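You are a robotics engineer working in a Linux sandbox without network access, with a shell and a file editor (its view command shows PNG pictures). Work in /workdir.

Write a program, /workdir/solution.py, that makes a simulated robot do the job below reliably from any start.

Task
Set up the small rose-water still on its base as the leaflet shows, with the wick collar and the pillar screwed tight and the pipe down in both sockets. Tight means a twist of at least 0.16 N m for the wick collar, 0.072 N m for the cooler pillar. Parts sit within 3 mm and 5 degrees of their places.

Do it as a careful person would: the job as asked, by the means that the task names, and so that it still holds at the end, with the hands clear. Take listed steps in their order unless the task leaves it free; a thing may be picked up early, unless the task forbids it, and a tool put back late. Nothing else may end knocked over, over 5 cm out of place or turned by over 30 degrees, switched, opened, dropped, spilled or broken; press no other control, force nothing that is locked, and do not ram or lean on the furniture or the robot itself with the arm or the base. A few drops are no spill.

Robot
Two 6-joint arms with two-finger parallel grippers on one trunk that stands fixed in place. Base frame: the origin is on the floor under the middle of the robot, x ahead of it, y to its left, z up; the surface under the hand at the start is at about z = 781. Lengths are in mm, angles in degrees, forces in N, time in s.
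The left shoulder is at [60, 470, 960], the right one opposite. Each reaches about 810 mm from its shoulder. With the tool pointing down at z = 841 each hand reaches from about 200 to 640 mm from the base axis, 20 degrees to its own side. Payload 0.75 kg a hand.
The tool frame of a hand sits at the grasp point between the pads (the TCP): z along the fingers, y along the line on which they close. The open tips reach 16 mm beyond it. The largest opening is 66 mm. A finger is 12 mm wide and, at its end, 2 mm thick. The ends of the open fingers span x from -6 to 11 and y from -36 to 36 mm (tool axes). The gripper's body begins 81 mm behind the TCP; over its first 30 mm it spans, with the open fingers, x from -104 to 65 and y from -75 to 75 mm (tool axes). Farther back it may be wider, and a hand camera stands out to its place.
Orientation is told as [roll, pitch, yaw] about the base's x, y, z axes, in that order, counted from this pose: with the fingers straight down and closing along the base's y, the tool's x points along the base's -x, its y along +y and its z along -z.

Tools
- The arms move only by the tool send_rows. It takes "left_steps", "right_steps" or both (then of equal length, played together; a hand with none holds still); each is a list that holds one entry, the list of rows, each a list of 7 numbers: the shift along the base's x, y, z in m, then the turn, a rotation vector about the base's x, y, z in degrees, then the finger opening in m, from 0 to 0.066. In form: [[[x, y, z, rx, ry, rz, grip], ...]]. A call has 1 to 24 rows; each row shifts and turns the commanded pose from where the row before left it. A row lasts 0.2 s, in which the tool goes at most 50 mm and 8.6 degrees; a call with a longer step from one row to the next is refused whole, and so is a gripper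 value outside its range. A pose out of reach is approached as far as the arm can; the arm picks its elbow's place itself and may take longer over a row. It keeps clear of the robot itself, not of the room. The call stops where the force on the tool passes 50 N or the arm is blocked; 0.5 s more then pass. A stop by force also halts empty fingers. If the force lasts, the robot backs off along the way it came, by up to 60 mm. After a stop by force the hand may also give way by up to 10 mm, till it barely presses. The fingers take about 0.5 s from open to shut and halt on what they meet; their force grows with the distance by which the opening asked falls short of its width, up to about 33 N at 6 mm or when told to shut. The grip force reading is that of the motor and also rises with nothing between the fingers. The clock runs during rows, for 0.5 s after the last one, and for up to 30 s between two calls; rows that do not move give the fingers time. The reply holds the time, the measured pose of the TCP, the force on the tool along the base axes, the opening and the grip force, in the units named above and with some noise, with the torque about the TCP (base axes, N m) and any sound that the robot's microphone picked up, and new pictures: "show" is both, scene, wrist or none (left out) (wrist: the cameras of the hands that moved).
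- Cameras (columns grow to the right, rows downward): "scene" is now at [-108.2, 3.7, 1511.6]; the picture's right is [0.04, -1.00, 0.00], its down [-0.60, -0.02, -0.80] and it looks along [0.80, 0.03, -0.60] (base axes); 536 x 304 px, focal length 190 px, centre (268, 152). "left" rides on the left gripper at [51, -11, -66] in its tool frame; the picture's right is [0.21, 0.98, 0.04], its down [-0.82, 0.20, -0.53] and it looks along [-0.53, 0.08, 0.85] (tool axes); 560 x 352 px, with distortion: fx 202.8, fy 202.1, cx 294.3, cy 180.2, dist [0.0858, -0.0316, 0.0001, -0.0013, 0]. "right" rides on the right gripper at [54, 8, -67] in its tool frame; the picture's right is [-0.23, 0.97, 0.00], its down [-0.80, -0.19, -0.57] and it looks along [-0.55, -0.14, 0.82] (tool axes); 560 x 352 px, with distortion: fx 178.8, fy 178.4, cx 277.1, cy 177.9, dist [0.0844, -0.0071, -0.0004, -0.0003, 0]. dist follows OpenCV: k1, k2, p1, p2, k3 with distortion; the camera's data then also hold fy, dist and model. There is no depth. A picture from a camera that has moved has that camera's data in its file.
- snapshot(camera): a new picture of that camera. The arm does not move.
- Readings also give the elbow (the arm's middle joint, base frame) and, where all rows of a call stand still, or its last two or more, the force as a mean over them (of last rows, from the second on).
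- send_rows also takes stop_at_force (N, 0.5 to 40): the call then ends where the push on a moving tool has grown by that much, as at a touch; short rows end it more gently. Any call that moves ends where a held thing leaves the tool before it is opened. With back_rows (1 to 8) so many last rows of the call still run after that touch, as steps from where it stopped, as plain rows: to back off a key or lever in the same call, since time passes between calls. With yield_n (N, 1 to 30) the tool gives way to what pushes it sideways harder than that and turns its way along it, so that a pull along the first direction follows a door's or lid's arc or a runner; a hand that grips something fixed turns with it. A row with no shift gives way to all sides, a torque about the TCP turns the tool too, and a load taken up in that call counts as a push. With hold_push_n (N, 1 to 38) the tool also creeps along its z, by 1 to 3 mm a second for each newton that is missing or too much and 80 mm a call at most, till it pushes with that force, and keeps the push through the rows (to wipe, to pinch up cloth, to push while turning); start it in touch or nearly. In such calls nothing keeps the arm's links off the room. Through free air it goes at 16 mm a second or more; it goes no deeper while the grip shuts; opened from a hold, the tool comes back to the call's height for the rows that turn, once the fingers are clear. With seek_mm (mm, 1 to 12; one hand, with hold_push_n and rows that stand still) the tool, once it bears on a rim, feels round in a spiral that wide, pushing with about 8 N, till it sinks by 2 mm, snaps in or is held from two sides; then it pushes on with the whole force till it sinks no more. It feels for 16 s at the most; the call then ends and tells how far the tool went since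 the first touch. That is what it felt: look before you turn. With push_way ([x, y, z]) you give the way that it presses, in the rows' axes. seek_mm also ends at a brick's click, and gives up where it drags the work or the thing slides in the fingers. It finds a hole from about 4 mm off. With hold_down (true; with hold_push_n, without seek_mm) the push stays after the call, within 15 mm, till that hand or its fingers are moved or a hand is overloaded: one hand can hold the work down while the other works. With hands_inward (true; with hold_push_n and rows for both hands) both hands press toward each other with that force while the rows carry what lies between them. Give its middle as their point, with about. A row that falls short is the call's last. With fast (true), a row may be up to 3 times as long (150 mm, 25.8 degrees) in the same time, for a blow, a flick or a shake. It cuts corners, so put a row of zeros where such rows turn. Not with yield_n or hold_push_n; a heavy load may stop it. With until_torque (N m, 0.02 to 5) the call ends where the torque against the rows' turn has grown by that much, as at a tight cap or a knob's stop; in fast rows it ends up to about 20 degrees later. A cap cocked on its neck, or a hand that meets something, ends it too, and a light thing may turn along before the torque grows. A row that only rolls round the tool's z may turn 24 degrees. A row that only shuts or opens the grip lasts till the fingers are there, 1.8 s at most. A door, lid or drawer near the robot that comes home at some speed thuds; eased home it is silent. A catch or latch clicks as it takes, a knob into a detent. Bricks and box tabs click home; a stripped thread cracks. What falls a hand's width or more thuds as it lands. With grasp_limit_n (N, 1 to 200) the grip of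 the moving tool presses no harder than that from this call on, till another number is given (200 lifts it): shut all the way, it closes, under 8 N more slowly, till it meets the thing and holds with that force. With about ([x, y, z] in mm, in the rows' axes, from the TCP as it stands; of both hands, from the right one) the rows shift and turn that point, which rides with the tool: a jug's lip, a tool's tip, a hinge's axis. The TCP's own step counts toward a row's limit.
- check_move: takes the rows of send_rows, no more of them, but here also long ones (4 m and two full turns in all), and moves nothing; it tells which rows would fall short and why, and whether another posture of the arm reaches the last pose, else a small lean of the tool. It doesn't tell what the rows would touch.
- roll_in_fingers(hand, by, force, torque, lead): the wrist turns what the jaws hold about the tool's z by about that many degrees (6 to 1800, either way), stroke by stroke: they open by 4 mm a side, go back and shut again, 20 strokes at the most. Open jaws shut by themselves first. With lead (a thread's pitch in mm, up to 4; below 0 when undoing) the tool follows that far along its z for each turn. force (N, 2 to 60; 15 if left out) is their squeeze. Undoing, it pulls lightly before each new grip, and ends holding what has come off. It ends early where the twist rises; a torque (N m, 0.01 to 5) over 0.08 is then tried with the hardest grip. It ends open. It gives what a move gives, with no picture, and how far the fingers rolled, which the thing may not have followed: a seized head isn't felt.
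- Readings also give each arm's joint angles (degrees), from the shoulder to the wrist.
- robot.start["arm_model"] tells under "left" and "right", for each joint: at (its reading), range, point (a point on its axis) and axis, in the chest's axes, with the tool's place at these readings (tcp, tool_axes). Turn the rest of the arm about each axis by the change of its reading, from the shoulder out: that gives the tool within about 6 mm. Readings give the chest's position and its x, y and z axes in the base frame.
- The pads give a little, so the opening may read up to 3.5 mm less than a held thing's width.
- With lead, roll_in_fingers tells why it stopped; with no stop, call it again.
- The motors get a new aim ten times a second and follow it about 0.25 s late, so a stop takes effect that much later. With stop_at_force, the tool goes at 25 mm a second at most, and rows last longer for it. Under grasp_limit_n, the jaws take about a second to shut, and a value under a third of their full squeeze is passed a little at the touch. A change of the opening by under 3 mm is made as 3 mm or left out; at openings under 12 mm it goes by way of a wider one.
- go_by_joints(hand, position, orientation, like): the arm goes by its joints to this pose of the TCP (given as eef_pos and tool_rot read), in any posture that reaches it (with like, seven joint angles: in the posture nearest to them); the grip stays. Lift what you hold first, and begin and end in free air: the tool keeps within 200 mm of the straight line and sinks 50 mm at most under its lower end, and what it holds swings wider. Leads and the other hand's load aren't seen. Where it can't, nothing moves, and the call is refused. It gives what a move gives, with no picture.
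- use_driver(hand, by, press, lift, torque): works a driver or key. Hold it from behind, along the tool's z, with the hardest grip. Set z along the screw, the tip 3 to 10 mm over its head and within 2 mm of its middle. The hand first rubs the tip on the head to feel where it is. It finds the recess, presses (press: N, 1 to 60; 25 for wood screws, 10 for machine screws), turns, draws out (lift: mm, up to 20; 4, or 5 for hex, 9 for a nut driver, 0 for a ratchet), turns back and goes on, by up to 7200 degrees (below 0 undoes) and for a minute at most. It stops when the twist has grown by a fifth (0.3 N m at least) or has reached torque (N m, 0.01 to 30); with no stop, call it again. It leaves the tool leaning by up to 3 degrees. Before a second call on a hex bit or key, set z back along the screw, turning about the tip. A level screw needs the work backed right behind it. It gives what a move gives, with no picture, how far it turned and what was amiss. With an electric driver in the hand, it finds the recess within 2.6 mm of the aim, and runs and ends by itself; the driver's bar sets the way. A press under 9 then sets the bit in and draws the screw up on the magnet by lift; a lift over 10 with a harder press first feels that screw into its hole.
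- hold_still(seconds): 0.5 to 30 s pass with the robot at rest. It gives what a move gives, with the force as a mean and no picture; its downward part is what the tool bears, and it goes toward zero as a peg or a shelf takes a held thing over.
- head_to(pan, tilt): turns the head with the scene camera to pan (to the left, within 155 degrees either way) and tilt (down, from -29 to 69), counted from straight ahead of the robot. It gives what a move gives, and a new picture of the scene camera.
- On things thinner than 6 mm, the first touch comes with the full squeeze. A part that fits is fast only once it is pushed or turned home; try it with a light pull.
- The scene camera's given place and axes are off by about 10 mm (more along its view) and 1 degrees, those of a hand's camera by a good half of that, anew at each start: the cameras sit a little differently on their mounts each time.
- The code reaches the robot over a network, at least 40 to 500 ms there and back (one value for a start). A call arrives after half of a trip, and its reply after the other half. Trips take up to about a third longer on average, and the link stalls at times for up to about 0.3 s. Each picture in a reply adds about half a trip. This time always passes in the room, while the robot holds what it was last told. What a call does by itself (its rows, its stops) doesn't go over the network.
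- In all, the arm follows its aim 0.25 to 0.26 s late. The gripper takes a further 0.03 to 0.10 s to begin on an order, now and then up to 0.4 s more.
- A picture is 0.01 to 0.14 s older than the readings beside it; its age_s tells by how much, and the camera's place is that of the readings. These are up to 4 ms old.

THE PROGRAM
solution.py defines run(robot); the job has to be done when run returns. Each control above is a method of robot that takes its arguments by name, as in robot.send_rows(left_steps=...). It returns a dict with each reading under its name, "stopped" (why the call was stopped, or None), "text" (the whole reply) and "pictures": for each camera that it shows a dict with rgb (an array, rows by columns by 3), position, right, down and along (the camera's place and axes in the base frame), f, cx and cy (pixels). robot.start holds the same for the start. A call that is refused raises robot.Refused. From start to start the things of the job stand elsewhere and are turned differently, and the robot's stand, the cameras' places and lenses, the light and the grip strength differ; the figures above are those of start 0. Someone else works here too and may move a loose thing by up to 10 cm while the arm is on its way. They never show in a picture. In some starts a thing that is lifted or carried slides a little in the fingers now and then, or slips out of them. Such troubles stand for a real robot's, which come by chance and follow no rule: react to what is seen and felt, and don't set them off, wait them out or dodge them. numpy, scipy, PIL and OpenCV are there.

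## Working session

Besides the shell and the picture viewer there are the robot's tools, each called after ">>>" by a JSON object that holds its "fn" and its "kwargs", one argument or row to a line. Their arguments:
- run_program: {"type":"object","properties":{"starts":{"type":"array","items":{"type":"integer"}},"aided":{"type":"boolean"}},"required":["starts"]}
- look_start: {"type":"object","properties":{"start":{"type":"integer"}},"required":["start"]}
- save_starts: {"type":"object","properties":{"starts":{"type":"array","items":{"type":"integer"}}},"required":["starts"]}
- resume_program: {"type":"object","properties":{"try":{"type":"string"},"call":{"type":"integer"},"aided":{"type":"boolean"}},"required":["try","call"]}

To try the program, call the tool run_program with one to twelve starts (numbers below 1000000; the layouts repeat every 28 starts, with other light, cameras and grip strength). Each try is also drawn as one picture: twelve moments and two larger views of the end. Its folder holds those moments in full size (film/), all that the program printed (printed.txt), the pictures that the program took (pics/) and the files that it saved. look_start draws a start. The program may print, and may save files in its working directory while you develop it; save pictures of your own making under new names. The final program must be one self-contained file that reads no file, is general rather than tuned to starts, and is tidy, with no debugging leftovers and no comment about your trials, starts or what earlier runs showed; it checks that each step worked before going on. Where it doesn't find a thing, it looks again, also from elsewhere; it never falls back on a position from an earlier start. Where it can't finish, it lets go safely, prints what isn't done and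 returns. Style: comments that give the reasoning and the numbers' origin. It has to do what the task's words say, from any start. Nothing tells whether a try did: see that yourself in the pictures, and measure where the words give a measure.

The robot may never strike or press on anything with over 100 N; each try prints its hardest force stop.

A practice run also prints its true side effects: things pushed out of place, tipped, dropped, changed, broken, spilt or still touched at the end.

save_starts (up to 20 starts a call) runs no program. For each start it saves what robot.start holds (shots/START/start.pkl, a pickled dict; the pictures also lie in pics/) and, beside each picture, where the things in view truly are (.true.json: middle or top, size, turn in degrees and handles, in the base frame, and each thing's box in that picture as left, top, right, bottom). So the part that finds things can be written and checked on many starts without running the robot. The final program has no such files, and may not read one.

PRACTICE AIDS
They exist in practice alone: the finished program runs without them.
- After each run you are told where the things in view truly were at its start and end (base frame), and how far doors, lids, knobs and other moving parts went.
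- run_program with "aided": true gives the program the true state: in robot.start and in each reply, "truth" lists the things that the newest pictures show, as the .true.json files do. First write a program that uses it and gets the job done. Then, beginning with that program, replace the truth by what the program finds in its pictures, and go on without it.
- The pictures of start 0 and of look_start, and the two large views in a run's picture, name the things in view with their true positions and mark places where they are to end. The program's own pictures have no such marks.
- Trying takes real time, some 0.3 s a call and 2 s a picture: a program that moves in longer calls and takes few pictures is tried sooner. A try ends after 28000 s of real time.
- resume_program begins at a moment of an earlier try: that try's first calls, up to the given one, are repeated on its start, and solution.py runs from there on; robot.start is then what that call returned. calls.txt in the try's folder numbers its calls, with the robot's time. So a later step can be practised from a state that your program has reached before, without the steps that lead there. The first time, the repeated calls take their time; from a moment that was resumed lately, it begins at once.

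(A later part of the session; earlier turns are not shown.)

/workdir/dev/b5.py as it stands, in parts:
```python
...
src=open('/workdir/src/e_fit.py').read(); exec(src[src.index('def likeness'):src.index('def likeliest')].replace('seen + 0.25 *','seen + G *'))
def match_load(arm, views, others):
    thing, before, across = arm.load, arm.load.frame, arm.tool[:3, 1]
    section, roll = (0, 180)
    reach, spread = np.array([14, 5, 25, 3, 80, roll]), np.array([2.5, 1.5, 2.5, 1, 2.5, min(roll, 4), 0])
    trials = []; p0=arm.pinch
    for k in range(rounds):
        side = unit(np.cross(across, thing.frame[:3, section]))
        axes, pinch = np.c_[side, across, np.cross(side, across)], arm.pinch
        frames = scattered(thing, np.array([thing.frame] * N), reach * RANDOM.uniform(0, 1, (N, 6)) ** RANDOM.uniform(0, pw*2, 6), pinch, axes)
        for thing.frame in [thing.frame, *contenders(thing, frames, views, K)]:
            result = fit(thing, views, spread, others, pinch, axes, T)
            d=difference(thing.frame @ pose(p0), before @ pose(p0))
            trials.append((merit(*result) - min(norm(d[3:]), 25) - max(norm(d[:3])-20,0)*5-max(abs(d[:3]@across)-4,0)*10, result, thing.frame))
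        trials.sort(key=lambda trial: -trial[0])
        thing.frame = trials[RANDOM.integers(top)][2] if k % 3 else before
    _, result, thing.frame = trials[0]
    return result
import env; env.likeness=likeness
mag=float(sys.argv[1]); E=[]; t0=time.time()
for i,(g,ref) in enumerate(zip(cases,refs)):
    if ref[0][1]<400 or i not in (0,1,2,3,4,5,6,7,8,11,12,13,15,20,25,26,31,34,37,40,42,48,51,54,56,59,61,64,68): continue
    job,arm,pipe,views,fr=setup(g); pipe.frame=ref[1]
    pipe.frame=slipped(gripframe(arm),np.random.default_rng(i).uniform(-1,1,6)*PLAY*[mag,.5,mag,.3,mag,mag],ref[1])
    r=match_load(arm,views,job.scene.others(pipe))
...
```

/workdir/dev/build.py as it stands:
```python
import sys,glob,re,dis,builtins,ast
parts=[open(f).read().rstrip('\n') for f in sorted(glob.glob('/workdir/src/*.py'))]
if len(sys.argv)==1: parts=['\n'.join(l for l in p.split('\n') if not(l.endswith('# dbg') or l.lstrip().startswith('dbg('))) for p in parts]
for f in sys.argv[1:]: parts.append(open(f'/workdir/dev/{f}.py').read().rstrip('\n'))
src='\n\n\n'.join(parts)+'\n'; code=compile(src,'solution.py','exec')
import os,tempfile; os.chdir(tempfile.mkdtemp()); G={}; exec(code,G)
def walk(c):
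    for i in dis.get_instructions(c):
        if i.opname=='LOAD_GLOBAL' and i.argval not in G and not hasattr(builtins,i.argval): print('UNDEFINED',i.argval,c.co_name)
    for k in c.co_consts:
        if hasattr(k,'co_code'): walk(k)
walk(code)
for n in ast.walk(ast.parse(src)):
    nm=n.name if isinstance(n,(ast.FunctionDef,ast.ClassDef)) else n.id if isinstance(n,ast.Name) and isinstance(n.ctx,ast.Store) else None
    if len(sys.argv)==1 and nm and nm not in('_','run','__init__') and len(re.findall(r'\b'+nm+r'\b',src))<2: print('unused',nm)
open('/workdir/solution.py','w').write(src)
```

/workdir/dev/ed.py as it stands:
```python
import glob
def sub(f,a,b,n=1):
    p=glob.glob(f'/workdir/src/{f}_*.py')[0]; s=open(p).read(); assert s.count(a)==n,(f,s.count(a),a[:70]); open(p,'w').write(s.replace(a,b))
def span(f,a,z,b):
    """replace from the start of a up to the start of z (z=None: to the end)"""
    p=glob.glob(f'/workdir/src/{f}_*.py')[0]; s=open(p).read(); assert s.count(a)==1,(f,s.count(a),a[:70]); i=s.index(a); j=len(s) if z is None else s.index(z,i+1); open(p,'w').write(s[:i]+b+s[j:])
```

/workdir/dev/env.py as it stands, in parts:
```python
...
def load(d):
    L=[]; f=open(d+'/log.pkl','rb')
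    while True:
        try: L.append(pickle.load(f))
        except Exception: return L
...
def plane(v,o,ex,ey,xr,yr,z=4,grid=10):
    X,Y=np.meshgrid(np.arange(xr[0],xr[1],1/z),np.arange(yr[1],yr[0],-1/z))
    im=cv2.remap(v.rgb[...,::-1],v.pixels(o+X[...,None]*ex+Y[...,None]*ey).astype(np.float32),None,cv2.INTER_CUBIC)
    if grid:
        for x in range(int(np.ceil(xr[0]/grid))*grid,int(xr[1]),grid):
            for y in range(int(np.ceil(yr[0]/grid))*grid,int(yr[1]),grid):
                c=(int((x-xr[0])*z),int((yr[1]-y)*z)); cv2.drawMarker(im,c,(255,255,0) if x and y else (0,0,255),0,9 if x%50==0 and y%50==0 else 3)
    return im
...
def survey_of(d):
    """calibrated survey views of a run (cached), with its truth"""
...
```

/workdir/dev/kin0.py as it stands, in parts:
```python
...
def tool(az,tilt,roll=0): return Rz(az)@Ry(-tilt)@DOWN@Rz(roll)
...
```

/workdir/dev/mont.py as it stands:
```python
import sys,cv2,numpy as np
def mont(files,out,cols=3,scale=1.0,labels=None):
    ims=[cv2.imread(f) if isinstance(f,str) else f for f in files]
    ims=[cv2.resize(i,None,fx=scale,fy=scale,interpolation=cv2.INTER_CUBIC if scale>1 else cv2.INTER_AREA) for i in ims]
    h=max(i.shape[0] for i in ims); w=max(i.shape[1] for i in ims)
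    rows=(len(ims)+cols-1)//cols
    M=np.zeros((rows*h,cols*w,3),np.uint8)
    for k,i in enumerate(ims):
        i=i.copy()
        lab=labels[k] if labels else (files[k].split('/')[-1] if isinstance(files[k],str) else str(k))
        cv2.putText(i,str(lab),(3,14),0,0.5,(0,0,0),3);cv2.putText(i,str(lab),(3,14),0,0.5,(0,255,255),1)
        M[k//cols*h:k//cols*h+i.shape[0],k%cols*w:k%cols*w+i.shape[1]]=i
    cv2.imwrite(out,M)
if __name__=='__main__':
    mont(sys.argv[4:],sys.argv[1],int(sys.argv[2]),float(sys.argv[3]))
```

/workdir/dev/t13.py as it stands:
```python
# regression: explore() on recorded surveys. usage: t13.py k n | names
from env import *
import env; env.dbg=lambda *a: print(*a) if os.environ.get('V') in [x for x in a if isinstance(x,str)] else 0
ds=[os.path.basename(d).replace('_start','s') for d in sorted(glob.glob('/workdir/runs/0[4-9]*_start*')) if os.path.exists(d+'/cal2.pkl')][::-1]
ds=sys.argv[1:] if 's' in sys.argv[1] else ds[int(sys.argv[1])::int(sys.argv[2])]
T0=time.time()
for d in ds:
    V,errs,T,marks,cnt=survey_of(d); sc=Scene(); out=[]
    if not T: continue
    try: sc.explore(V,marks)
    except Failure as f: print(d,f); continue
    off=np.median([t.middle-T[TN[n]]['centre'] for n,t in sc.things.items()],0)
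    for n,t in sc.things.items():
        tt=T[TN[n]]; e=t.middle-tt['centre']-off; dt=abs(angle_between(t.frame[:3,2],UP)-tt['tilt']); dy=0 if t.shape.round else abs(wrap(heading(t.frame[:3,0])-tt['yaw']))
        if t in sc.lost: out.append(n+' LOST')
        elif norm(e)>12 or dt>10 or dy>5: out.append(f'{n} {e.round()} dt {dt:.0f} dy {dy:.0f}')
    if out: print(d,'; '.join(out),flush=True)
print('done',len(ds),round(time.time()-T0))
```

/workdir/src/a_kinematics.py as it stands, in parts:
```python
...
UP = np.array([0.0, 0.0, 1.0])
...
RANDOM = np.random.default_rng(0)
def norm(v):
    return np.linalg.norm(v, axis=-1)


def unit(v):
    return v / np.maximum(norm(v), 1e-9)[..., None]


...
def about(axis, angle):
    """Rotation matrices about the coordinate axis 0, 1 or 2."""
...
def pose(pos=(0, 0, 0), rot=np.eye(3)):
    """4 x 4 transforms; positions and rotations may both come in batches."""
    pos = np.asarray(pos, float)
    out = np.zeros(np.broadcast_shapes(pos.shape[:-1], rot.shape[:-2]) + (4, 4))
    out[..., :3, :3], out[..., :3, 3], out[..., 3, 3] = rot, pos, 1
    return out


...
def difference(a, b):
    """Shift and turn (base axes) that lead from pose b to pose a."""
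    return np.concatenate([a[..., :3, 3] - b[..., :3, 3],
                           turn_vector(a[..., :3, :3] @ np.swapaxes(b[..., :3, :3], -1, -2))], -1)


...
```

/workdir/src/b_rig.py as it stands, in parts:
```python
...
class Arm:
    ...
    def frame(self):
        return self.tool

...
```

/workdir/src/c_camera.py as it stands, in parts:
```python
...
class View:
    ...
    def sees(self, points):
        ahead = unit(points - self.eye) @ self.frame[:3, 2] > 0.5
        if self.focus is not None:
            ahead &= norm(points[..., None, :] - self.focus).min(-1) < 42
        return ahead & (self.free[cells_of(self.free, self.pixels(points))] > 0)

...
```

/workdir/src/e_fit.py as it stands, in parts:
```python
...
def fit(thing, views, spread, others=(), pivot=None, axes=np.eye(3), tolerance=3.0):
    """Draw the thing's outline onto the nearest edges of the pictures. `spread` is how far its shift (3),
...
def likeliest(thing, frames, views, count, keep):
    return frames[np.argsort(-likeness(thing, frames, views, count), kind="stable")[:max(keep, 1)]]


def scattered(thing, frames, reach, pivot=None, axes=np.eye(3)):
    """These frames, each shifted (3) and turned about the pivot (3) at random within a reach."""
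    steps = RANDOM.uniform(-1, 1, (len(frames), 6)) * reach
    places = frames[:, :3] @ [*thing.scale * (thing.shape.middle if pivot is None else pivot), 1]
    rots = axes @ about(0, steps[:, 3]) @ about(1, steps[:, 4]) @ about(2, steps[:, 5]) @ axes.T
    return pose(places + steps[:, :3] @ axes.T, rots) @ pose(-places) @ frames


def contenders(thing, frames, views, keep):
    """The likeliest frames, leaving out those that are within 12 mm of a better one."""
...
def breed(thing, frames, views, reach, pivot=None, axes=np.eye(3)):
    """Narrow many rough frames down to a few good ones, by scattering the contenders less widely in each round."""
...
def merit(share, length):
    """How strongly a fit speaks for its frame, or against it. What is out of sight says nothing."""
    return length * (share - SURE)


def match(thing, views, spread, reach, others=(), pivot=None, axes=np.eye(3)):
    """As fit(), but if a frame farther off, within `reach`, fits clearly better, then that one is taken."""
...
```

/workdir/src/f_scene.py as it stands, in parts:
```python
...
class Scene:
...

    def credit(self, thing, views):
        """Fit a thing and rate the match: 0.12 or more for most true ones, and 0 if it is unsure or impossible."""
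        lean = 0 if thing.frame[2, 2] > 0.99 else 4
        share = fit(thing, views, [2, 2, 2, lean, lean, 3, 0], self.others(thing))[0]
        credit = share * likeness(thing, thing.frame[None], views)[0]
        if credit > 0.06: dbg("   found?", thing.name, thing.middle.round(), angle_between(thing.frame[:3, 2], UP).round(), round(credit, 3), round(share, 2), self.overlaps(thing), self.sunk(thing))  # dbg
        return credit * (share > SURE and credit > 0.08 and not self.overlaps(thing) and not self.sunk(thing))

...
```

```bash
cd /workdir/dev && sed -i 's/^mag=float/import env; env.likeness=likeness\nmag=float/' b5.py; export OMP_NUM_THREADS=1; (timeout 570 python3 b5.py 0.6 rounds=60 top=10 G=10 & timeout 570 python3 b5.py 0.6 rounds=90 top=10 G=0.25 N=9000 K=3; wait)
```

```text
['0.6', 'rounds=60', 'top=10', 'G=10'] 29 worse&>3,6,15,40 [6, 4, 2, 2] loss 18.2 t 10.2 [[13, 113, 175], [34, 12, 40], [40, 100, 209], [59, 9, 86]]Traceback (most recent call last):
  File "/workdir/dev/b5.py", line 28, in <module>
    r=match_load(arm,views,job.scene.others(pipe))
  File "/workdir/dev/b5.py", line 19, in match_load
    thing.frame = trials[RANDOM.integers(top)][2] if k % 3 else before
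                  ~~~~~~^^^^^^^^^^^^^^^^^^^^^^
IndexError: list index out of range
```

```bash
cd /workdir/dev && cat > e4.py <<'E'
from ed import *
span('e','def match_load(arm, views, others):',None,'''def match_load(arm, views, others):
    """As match(), over all the ways in which a load can slide, pivot and roll between the pads."""
    thing, before, across, gripped = arm.load, arm.load.frame, arm.tool[:3, 1], pose(arm.pinch)
    section, roll = (0, 180) if thing.name == "pipe" else (2, 0 if thing.shape.round else 12)
    reach, spread = np.array([14, 5, 25, 3, 80, roll]), [2.5, 1.5, 2.5, 1, 2.5, min(roll, 4), 0]
    count, trials = 6000, []
    # Highlights and parallel edges catch a fit. So the search sets out again and again, mostly from one of the
    # best fits so far, and each time mainly along other axes.
    for k in range(60):
        thing.frame = RANDOM.choice([frame for _, _, frame in trials[:10]]) if k % 3 else before
        side = unit(np.cross(across, thing.frame[:3, section]))
        axes, pinch = np.c_[side, across, np.cross(side, across)], arm.pinch
        reaches = reach * RANDOM.uniform(0, 1, (count, 6)) ** RANDOM.uniform(0, 6, 6)
        frames = scattered(thing, np.array([thing.frame] * count), reaches, pinch, axes)
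        for thing.frame in (thing.frame, *contenders(thing, frames, views, 5)):
            result = fit(thing, views, spread, others, pinch, axes)
            shift, twist = np.split(difference(thing.frame @ gripped, before @ gripped), 2)
            oddness = min(norm(twist), 25) + 5 * max(norm(shift) - 20, 0) + 10 * max(abs(shift @ across) - 4, 0)
            trials.append((merit(*result) - oddness, result, thing.frame))
        trials.sort(key=lambda trial: -trial[0])
    _, result, thing.frame = trials[0]
    return result
''')
E
python3 e4.py; cd ..; python3 dev/build.py rec; cd dev; export OMP_NUM_THREADS=1; (nohup sh -c 'python3 t13.py 0 2; python3 t12.py 0 2' > /tmp/r0.txt 2>&1 &) ; (nohup sh -c 'python3 b3.py 0.1 | tail -12; python3 t13.py 1 2; python3 t12.py 1 2' > /tmp/r1.txt 2>&1 &) ; sleep 570; cut -c1-170 /tmp/r0.txt /tmp/r1.txt
```

```text
(no output)
```

```bash
cd /workdir/dev; cat env.py | head -50; python3 - <<'E'
import json
for s in (0,1):
    T=json.load(open(f'/workdir/shots/{s}/pics/000_scene.true.json'))
    T=T if isinstance(T,list) else T.get('things',T)
    print([t for t in T if 'leaf' in str(t)])
E
```

```text
import sys,glob,pickle,time,json,os
sys.path.insert(0,'/workdir/dev')
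for _f in sorted(glob.glob('/workdir/src/*.py')): exec(compile(open(_f).read(),_f,'exec'))
from mont import mont
np.set_printoptions(linewidth=200,suppress=True,precision=2)
def load(d):
    L=[]; f=open(d+'/log.pkl','rb')
    while True:
        try: L.append(pickle.load(f))
        except Exception: return L
def truths(L):
    T={}
    for _,_,r in L:
        for t in r.get('truth') or []: T[t['name']]=t
    return T
def dbg(*a): print(*a)
def mkview(n,r,errs,state=None):
    if state is not None: r=dict(state,pictures=r['pictures'])
    v=View(n,r)
    if n in HANDS: v.tool,v.frame=v.placed(errs[n])
    return v
def plane(v,o,ex,ey,xr,yr,z=4,grid=10):
    X,Y=np.meshgrid(np.arange(xr[0],xr[1],1/z),np.arange(yr[1],yr[0],-1/z))
    im=cv2.remap(v.rgb[...,::-1],v.pixels(o+X[...,None]*ex+Y[...,None]*ey).astype(np.float32),None,cv2.INTER_CUBIC)
    if grid:
        for x in range(int(np.ceil(xr[0]/grid))*grid,int(xr[1]),grid):
            for y in range(int(np.ceil(yr[0]/grid))*grid,int(yr[1]),grid):
                c=(int((x-xr[0])*z),int((yr[1]-y)*z)); cv2.drawMarker(im,c,(255,255,0) if x and y else (0,0,255),0,9 if x%50==0 and y%50==0 else 3)
    return im
exec(open('/workdir/dev/tr.py').read())
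def overlay(v,ts,half,z,others=(),c=None):
    ts=ts if isinstance(ts,list) else [ts]
    c=ts[0].middle if c is None else c; d=unit(c-v.eye); ex=unit(np.cross(d,UP)); ey=np.cross(ex,d); im=plane(v,c,ex,ey,(-half,half),(-half,half),z,0)
    for k,t in enumerate(ts):
        p=t.at(visible_outline(t,v,[o for o in [*ts,*others] if o is not t])[0])-v.eye; p=p[p@d>1]; p=p*(norm(c-v.eye)/(p@d))[:,None]
        for x,y in zip(p@ex,p@ey): cv2.circle(im,(int((x+half)*z*4),int((half-y)*z*4)),3,[(255,255,0),(0,255,0),(255,0,255)][k%3],-1,cv2.LINE_AA,2)
    return im
def survey_of(d):
    """calibrated survey views of a run (cached), with its truth"""
    d=sorted(glob.glob(f'/workdir/runs/{d.replace("s","*_start")}'))[-1]; L=load(d); T=truths(L[:13]); views=[]
    for name,a,r in L[1:13]: views+=[View(n,r) for n in r['pictures']]
    if not os.path.exists(d+'/cal2.pkl'):
        r=calibrate(views); pickle.dump((*r,[v.frame for v in views]),open(d+'/cal2.pkl','wb'))
    errs,marks,cnt,fr=pickle.load(open(d+'/cal2.pkl','rb'))
    for v,f in zip(views,fr):
        v.frame=f
        if v.name in HANDS: v.tool=v.placed(errs[v.name])[0]
    return [v for v in views if v.name in HANDS],errs,T,marks,cnt
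def rdir(d): return sorted(glob.glob(f'/workdir/runs/{d.replace("s","*_start")}'))[-1]
def state(d,n=None):
[{'name': 'leaflet', 'centre': [801.0, -422.0, 914.0], 'size': [420.0, 193.0, 265.0], 'yaw': -103.0, 'tilt': 0, 'foot_top_z': [781.0, 1047.0], 'box': [306, 111, 395, 179]}]
[]
```

```bash
cd /workdir/dev && cut -c1-170 /tmp/r0.txt /tmp/r1.txt; cat > lf.py <<'E'
from env import *
import env; env.dbg=lambda *a:0
ims=[]
for d in sys.argv[1:]:
    V,errs,T,marks,cnt=survey_of(d); t=T.get('leaflet')
    if not t: print(d,'none'); continue
    c=np.array(t['centre']); R=about(2,t['yaw']); ex=R[:,0]; back=R[:,1]
    if back@(c*[1,1,0])<0: ex,back=-ex,-back
    ey=unit(back*135+UP*265)
    P=np.array([c+ex*x+ey*y for x in(-200,0,200) for y in(-130,0,130)])
    v=max(V,key=lambda v:v.sees(P).mean()*2000-norm(v.eye-c))
    im=plane(v,c,ex,ey,(-225,225),(-160,160),1.1,0); cv2.putText(im,d,(3,14),0,.5,(0,0,255),1); ims.append(im)
while len(ims)%3: ims.append(ims[0]*0)
cv2.imwrite('m1.png',np.vstack([np.hstack(ims[k:k+3]) for k in range(0,len(ims),3)]))
E
OMP_NUM_THREADS=1 python3 lf.py 045s30 045s42 045s48 045s49 045s53 045s60 045s72 045s74 045s80
```

```text
041s16 pipe [ 0.  1. -1.] dt 3 dy 180
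done 24 834
4 041s15 err 4.4 [  0.68 541.02] [  0.67 539.97]  yaw 2.0 tilt 2.0 1
7 041s16 err 11.1 [  0.72 477.77] [  0.71 480.85]  yaw -0.5 tilt 3.0 2
10 041s16 err 3.1 [  0.61 784.73] [  0.65 803.07] WORSE yaw 0.5 tilt 1.0 1
35 043s28 err 10.9 [  0.76 678.35] [  0.56 714.82]  yaw 0.5 tilt 1.0 3
36 043s28 err 10.3 [  0.85 133.09] [  0.86 132.53] WORSE yaw 8.0 tilt 167.0 3
38 043s31 err 4.6 [  0.65 689.41] [  0.66 662.15] WORSE yaw -0.5 tilt 3.0 3
46 043s41 err 12.2 [  0.62 320.68] [  0.61 317.24]  yaw 11.5 tilt 91.0 1
52 045s42 err 8.5 [  0.65 493.43] [  0.69 424.81]  yaw 3.5 tilt 0.0 1
55 045s49 err 52.1 [  0.92 157.76] [  0.42 174.7 ]  yaw -7.0 tilt 19.0 15
68 045s80 err 14.3 [  0.77 485.09] [  0.72 459.61]  yaw -1.5 tilt 2.0 1
bad 3 time 9.267219954642696 [69]
045s30 none
045s48 none
```

View /workdir/dev/m1.png

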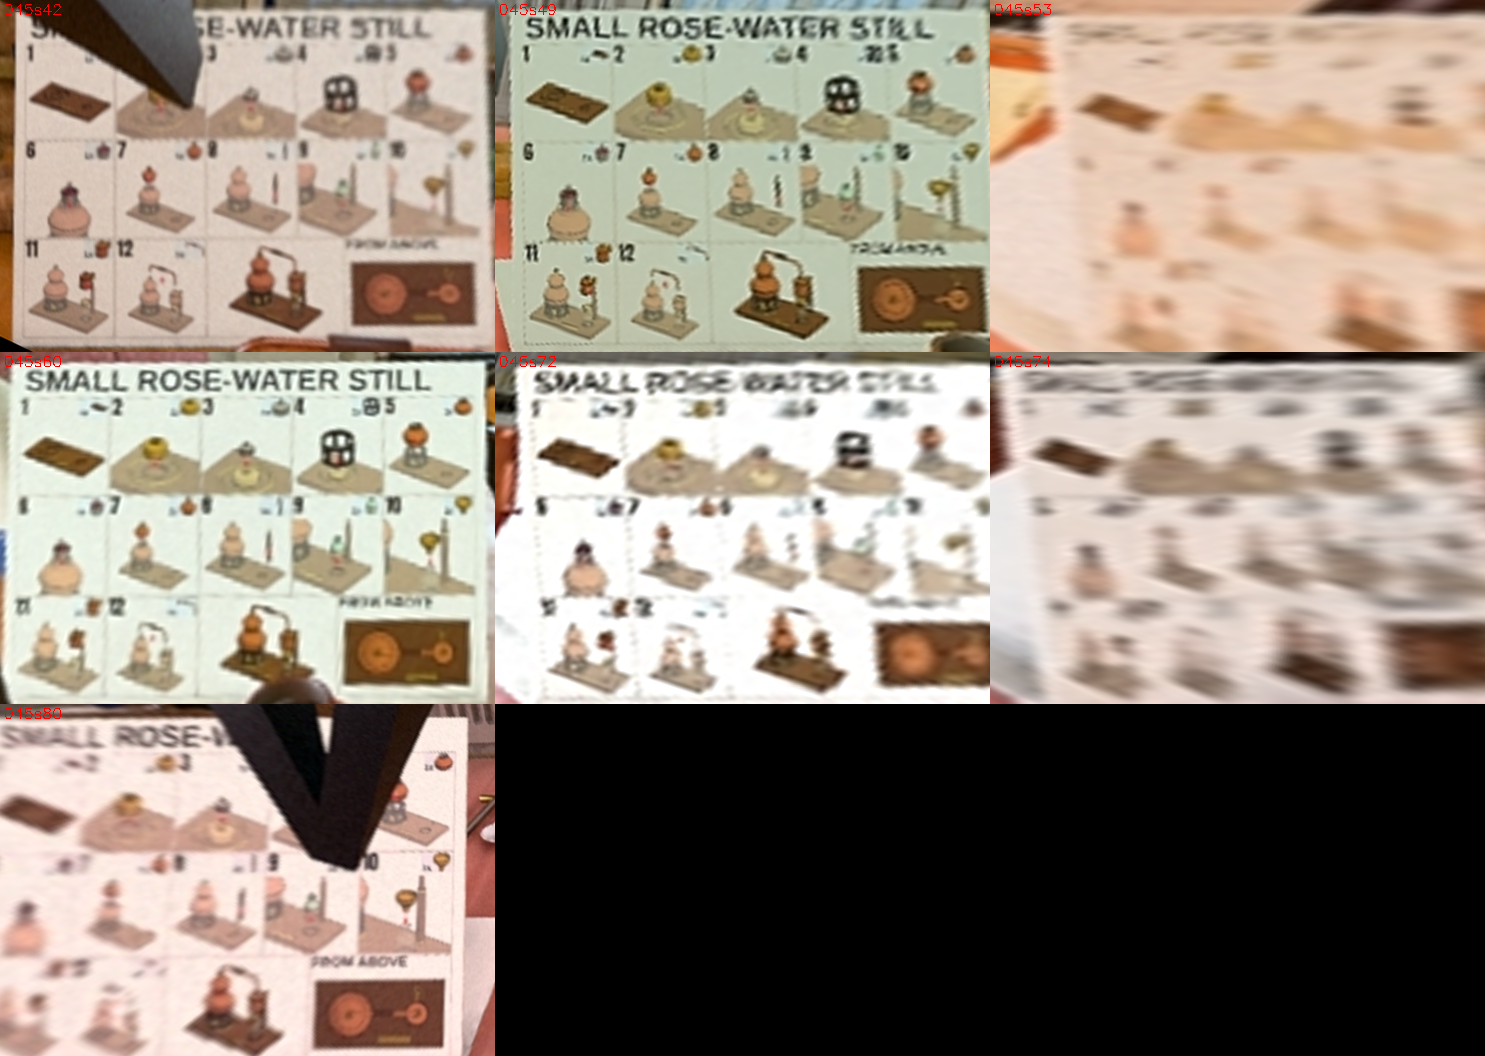

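```bash
sleep 575; cut -c1-190 /tmp/r0.txt; tail -n +12 /tmp/r1.txt | cut -c1-190
```

```text
041s16 pipe [ 0.  1. -1.] dt 3 dy 180
done 24 834
042s23:718 11 basket FALSE [ 734 -476  806] true [722 333 976] dt 103; head LOST [948 -95 810] t120 22
043s31:382 21 burner LOST [378  15 812] t90; collar FALSE [ 411   26 1068] true [396  28 812] dt 62 19
043s52:1003 22 pipe LOST [334 253 793] t107 63
045s48:603 22 burner FALSE [516 133 796] true [-63 433  30] dt 124; collar FALSE [821 392 793] true [-78 440  17] dt 21 17
045s74:384 11 funnel FALSE [460 109 773] true [ 329 -242  787] dt 60 3
045s74:954 11 funnel FALSE [460 109 773] true [ 329 -242  787] dt 61 4
cases 32 refound 19 time 723
done 23 774
```

```bash
for i in $(seq 57); do pgrep -f t12.py >/dev/null || break; sleep 10; done; cut -c1-190 /tmp/r0.txt; tail -n +12 /tmp/r1.txt | cut -c1-190
```

```text
041s16 pipe [ 0.  1. -1.] dt 3 dy 180
done 24 834
042s23:718 11 basket FALSE [ 734 -476  806] true [722 333 976] dt 103; head LOST [948 -95 810] t120 22
043s31:382 21 burner LOST [378  15 812] t90; collar FALSE [ 411   26 1068] true [396  28 812] dt 62 19
043s52:1003 22 pipe LOST [334 253 793] t107 63
045s48:603 22 burner FALSE [516 133 796] true [-63 433  30] dt 124; collar FALSE [821 392 793] true [-78 440  17] dt 21 17
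045s74:384 11 funnel FALSE [460 109 773] true [ 329 -242  787] dt 60 3
045s74:954 11 funnel FALSE [460 109 773] true [ 329 -242  787] dt 61 4
cases 32 refound 19 time 723
done 23 774
042s23:657 22 head LOST [948 -95 810] t120 29
042s23:769 22 basket FALSE [ 734 -479  805] true [546   5 929] dt 128; head LOST [948 -95 810] t120 26
043s52:946 22 pipe LOST [334 253 793] t107 76
045s48:553 22 collar FALSE [ 435   74 1113] true [-78 440  17] dt 113 20
045s48:650 22 burner FALSE [516 133 796] true [-63 433  30] dt 122; collar FALSE [822 393 792] true [-78 440  17] dt 19 5
045s60:1042 21 pipe LOST [465 -65 803] t87 76
045s74:334 11 funnel FALSE [460 110 773] true [ 329 -242  787] dt 61 3
045s74:435 22 funnel FALSE [460 109 774] true [ 329 -242  787] dt 61 11
cases 31 refound 12 time 492
```

```bash
cd /workdir/dev; export OMP_NUM_THREADS=1; (V=burner python3 t12.py 043s31:382 > /tmp/a.txt; V=pipe python3 t12.py 045s60:1042 >> /tmp/a.txt) & V=pipe python3 t12.py 043s52:946 043s52:1003 > /tmp/b.txt; wait; cut -c1-150 /tmp/a.txt /tmp/b.txt
```

```text
   found? burner [530. 148. 804.] 151.0 0.147 0.55 False True
   found? burner [535. 140. 800.] 152.0 0.133 0.51 False True
   found? burner [531. 144. 804.] 157.0 0.137 0.54 False True
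   found? burner [533. 145. 794.] 171.0 0.218 0.72 False True
   found? burner [535. 147. 799.] 155.0 0.122 0.5 False True
   found? burner [403. 317. 832.] 0.0 0.13 0.49 True False
   found? burner [404. 315. 820.] 168.0 0.166 0.52 True False
   found? burner [405. 316. 819.] 157.0 0.142 0.48 True False
   found? burner [401. 314. 820.] 166.0 0.139 0.47 True False
   found? burner [402. 319. 819.] 165.0 0.121 0.46 True False
   found? burner [404. 313. 820.] 159.0 0.127 0.47 True False
   found? burner [407. 319. 824.] 115.0 0.1 0.39 True False
   find burner [0. 0. 0. 0. 0.]
043s31:382 21 burner LOST [378  15 812] t90; collar FALSE [ 411   26 1068] true [396  28 812] dt 62 20
cases 1 refound 0 time 21
   found? pipe [523. 263. 808.] 95.0 0.087 0.43 False False
   found? pipe [523. 263. 808.] 98.0 0.087 0.42 False False
   found? pipe [524. 263. 807.] 93.0 0.085 0.44 False False
   found? pipe [524. 263. 807.] 92.0 0.079 0.42 False False
   found? pipe [529. 264. 803.] 92.0 0.063 0.37 False False
   found? pipe [531. 264. 802.] 89.0 0.062 0.38 False False
   found? pipe [810. 431. 797.] 114.0 0.071 0.42 False True
   found? pipe [808. 434. 795.] 111.0 0.074 0.42 False False
   found? pipe [470. -67. 805.] 94.0 0.095 0.54 False False
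   found? pipe [525. 263. 806.] 93.0 0.077 0.42 False False
   found? pipe [ 698. -413.  766.] 54.0 0.093 0.49 False True
   found? pipe [807. 424. 799.] 115.0 0.065 0.39 False False
   find pipe [0.   0.   0.07 0.   0.   0.06 0.  ]
045s60:1042 21 pipe LOST [465 -65 803] t87 63
cases 1 refound 0 time 63
   found? pipe [556. 116. 788.] 94.0 0.062 0.44 False False
   found? pipe [550. 118. 789.] 92.0 0.065 0.48 False False
   found? pipe [ 655. -420.  765.] 50.0 0.096 0.55 False True
   found? pipe [828. 603. 792.] 105.0 0.064 0.36 False False
   found? pipe [829. 600. 797.] 100.0 0.065 0.36 False False
   found? pipe [833. 590. 792.] 98.0 0.067 0.39 False False
   found? pipe [826. 586. 796.] 99.0 0.068 0.4 False False
   found? pipe [ 664. -419.  771.] 67.0 0.088 0.52 False True
   find pipe [0. 0. 0. 0. 0. 0. 0. 0.]
043s52:946 22 pipe LOST [334 253 793] t107 72
   found? pipe [553. 116. 785.] 92.0 0.065 0.45 False False
   found? pipe [555. 116. 783.] 89.0 0.06 0.45 False False
   found? pipe [546. 119. 793.] 95.0 0.061 0.45 False False
   found? pipe [550. 118. 789.] 92.0 0.069 0.48 False False
   found? pipe [839. 312. 787.] 86.0 0.091 0.46 False False
   found? pipe [833. 607. 790.] 101.0 0.073 0.38 False False
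   found? pipe [827. 185. 789.] 122.0 0.078 0.42 False True
   found? pipe [825. 191. 786.] 120.0 0.076 0.41 False True
   found? pipe [832. 601. 783.] 104.0 0.066 0.4 False False
   find pipe [0.   0.   0.   0.   0.   0.   0.06 0.  ]
043s52:1003 22 pipe LOST [334 253 793] t107 79
cases 2 refound 0 time 151
```

```bash
cd /workdir/dev; cat > e5.py <<'E'
from ed import *
span('f','''        trials = []
        for frame in breed(thing, frames, views, reach):''','''    def credit(''','''        trials = []
        for _ in range(3):       # an empty well or another part may outshine the thing; then the search goes on elsewhere
            for frame in breed(thing, frames, views, reach):
                spins = about(2, np.arange(0, 1 if thing.shape.round else 360, 3))
                thing.frame = likeliest(thing, frame @ pose(rot=spins), views, 64, 1)[0]
                trials.append((self.credit(thing, views), thing.frame))
                frames = frames[norm((frames - frame)[:, :2] @ [*thing.shape.middle, 1]) > 35]
            credit, thing.frame = max(trials, key=lambda trial: trial[0])
            if credit > 0.12 or not len(frames):
                break
        return credit

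''')
E
python3 e5.py; export OMP_NUM_THREADS=1; (V=burner python3 t12.py 043s31:382 | grep -v True > /tmp/a.txt) & V=pipe python3 t12.py 043s52:946 | grep -v True | sort -t']' -k2.7 | tail > /tmp/b.txt; wait; cut -c1-150 /tmp/a.txt /tmp/b.txt
```

```text
   found? burner [378.  15. 812.] 88.0 0.115 0.47 False False
   found? burner [378.  15. 812.] 88.0 0.116 0.47 False False
   found? burner [ 773. -345.  814.] 127.0 0.086 0.38 False False
   found? burner [ 780. -346.  823.] 110.0 0.07 0.32 False False
   found? burner [804. 730. 799.] 152.0 0.078 0.36 False False
   find burner [0.   0.   0.11 0.   0.11]
   over burner 397 122
cases 1 refound 2 time 40
   found? pipe [843. 599. 788.] 100.0 0.069 0.4 False False
   found? pipe [836. 601. 794.] 100.0 0.072 0.39 False False
   found? pipe [815. 183. 794.] 116.0 0.073 0.45 False False
   found? pipe [820. 178. 795.] 118.0 0.074 0.46 False False
   found? pipe [551. 117. 788.] 91.0 0.063 0.47 False False
   found? pipe [554. 116. 784.] 88.0 0.066 0.46 False False
   found? pipe [556. 117. 782.] 92.0 0.068 0.47 False False
   found? pipe [839. 598. 788.] 96.0 0.073 0.4 False False
   found? pipe [337. 258. 784.] 91.0 0.081 0.45 False False
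043s52:946 22 pipe LOST [334 253 793] t107 99
```

```bash
cd /workdir && python3 dev/build.py rec && cp -r src old/src12
(FROM=pillar OMP_NUM_THREADS=1 timeout 560 python3 dev/mock.py 18:pipe > /tmp/a.txt 2>&1 & OMP_NUM_THREADS=1 timeout 560 python3 dev/mock.py 16:burner > /tmp/b.txt 2>&1; wait; cat /tmp/a.txt /tmp/b.txt | grep -v "^Seated\|^Tightened")
```

```text
## 18:pipe
Starting over with the pillar: the left arm has no free way.
   DROP pipe [627. -47. 782.] 87.0
Starting over with the pipe: the pipe has slipped out of the fingers.
Starting over with the pipe: no hand can bring the pipe to its place.
Starting over with the pipe: no hand can bring the pipe to its place.
Starting over with the pipe: no hand can bring the pipe to its place.
Starting over with the pipe: no hand can bring the pipe to its place.
Stopped: no hand can bring the pipe to its place. Not done: seat the pipe.
   1041 sim s 140 s 392 MB; not home: ['pipe']
## 16:burner
   DROP burner [607.  51. 827.] 141.0
Starting over with the burner: the burner has slipped out of the fingers.
The still is set up.
   1555 sim s 153 s 555 MB; not home: []
```

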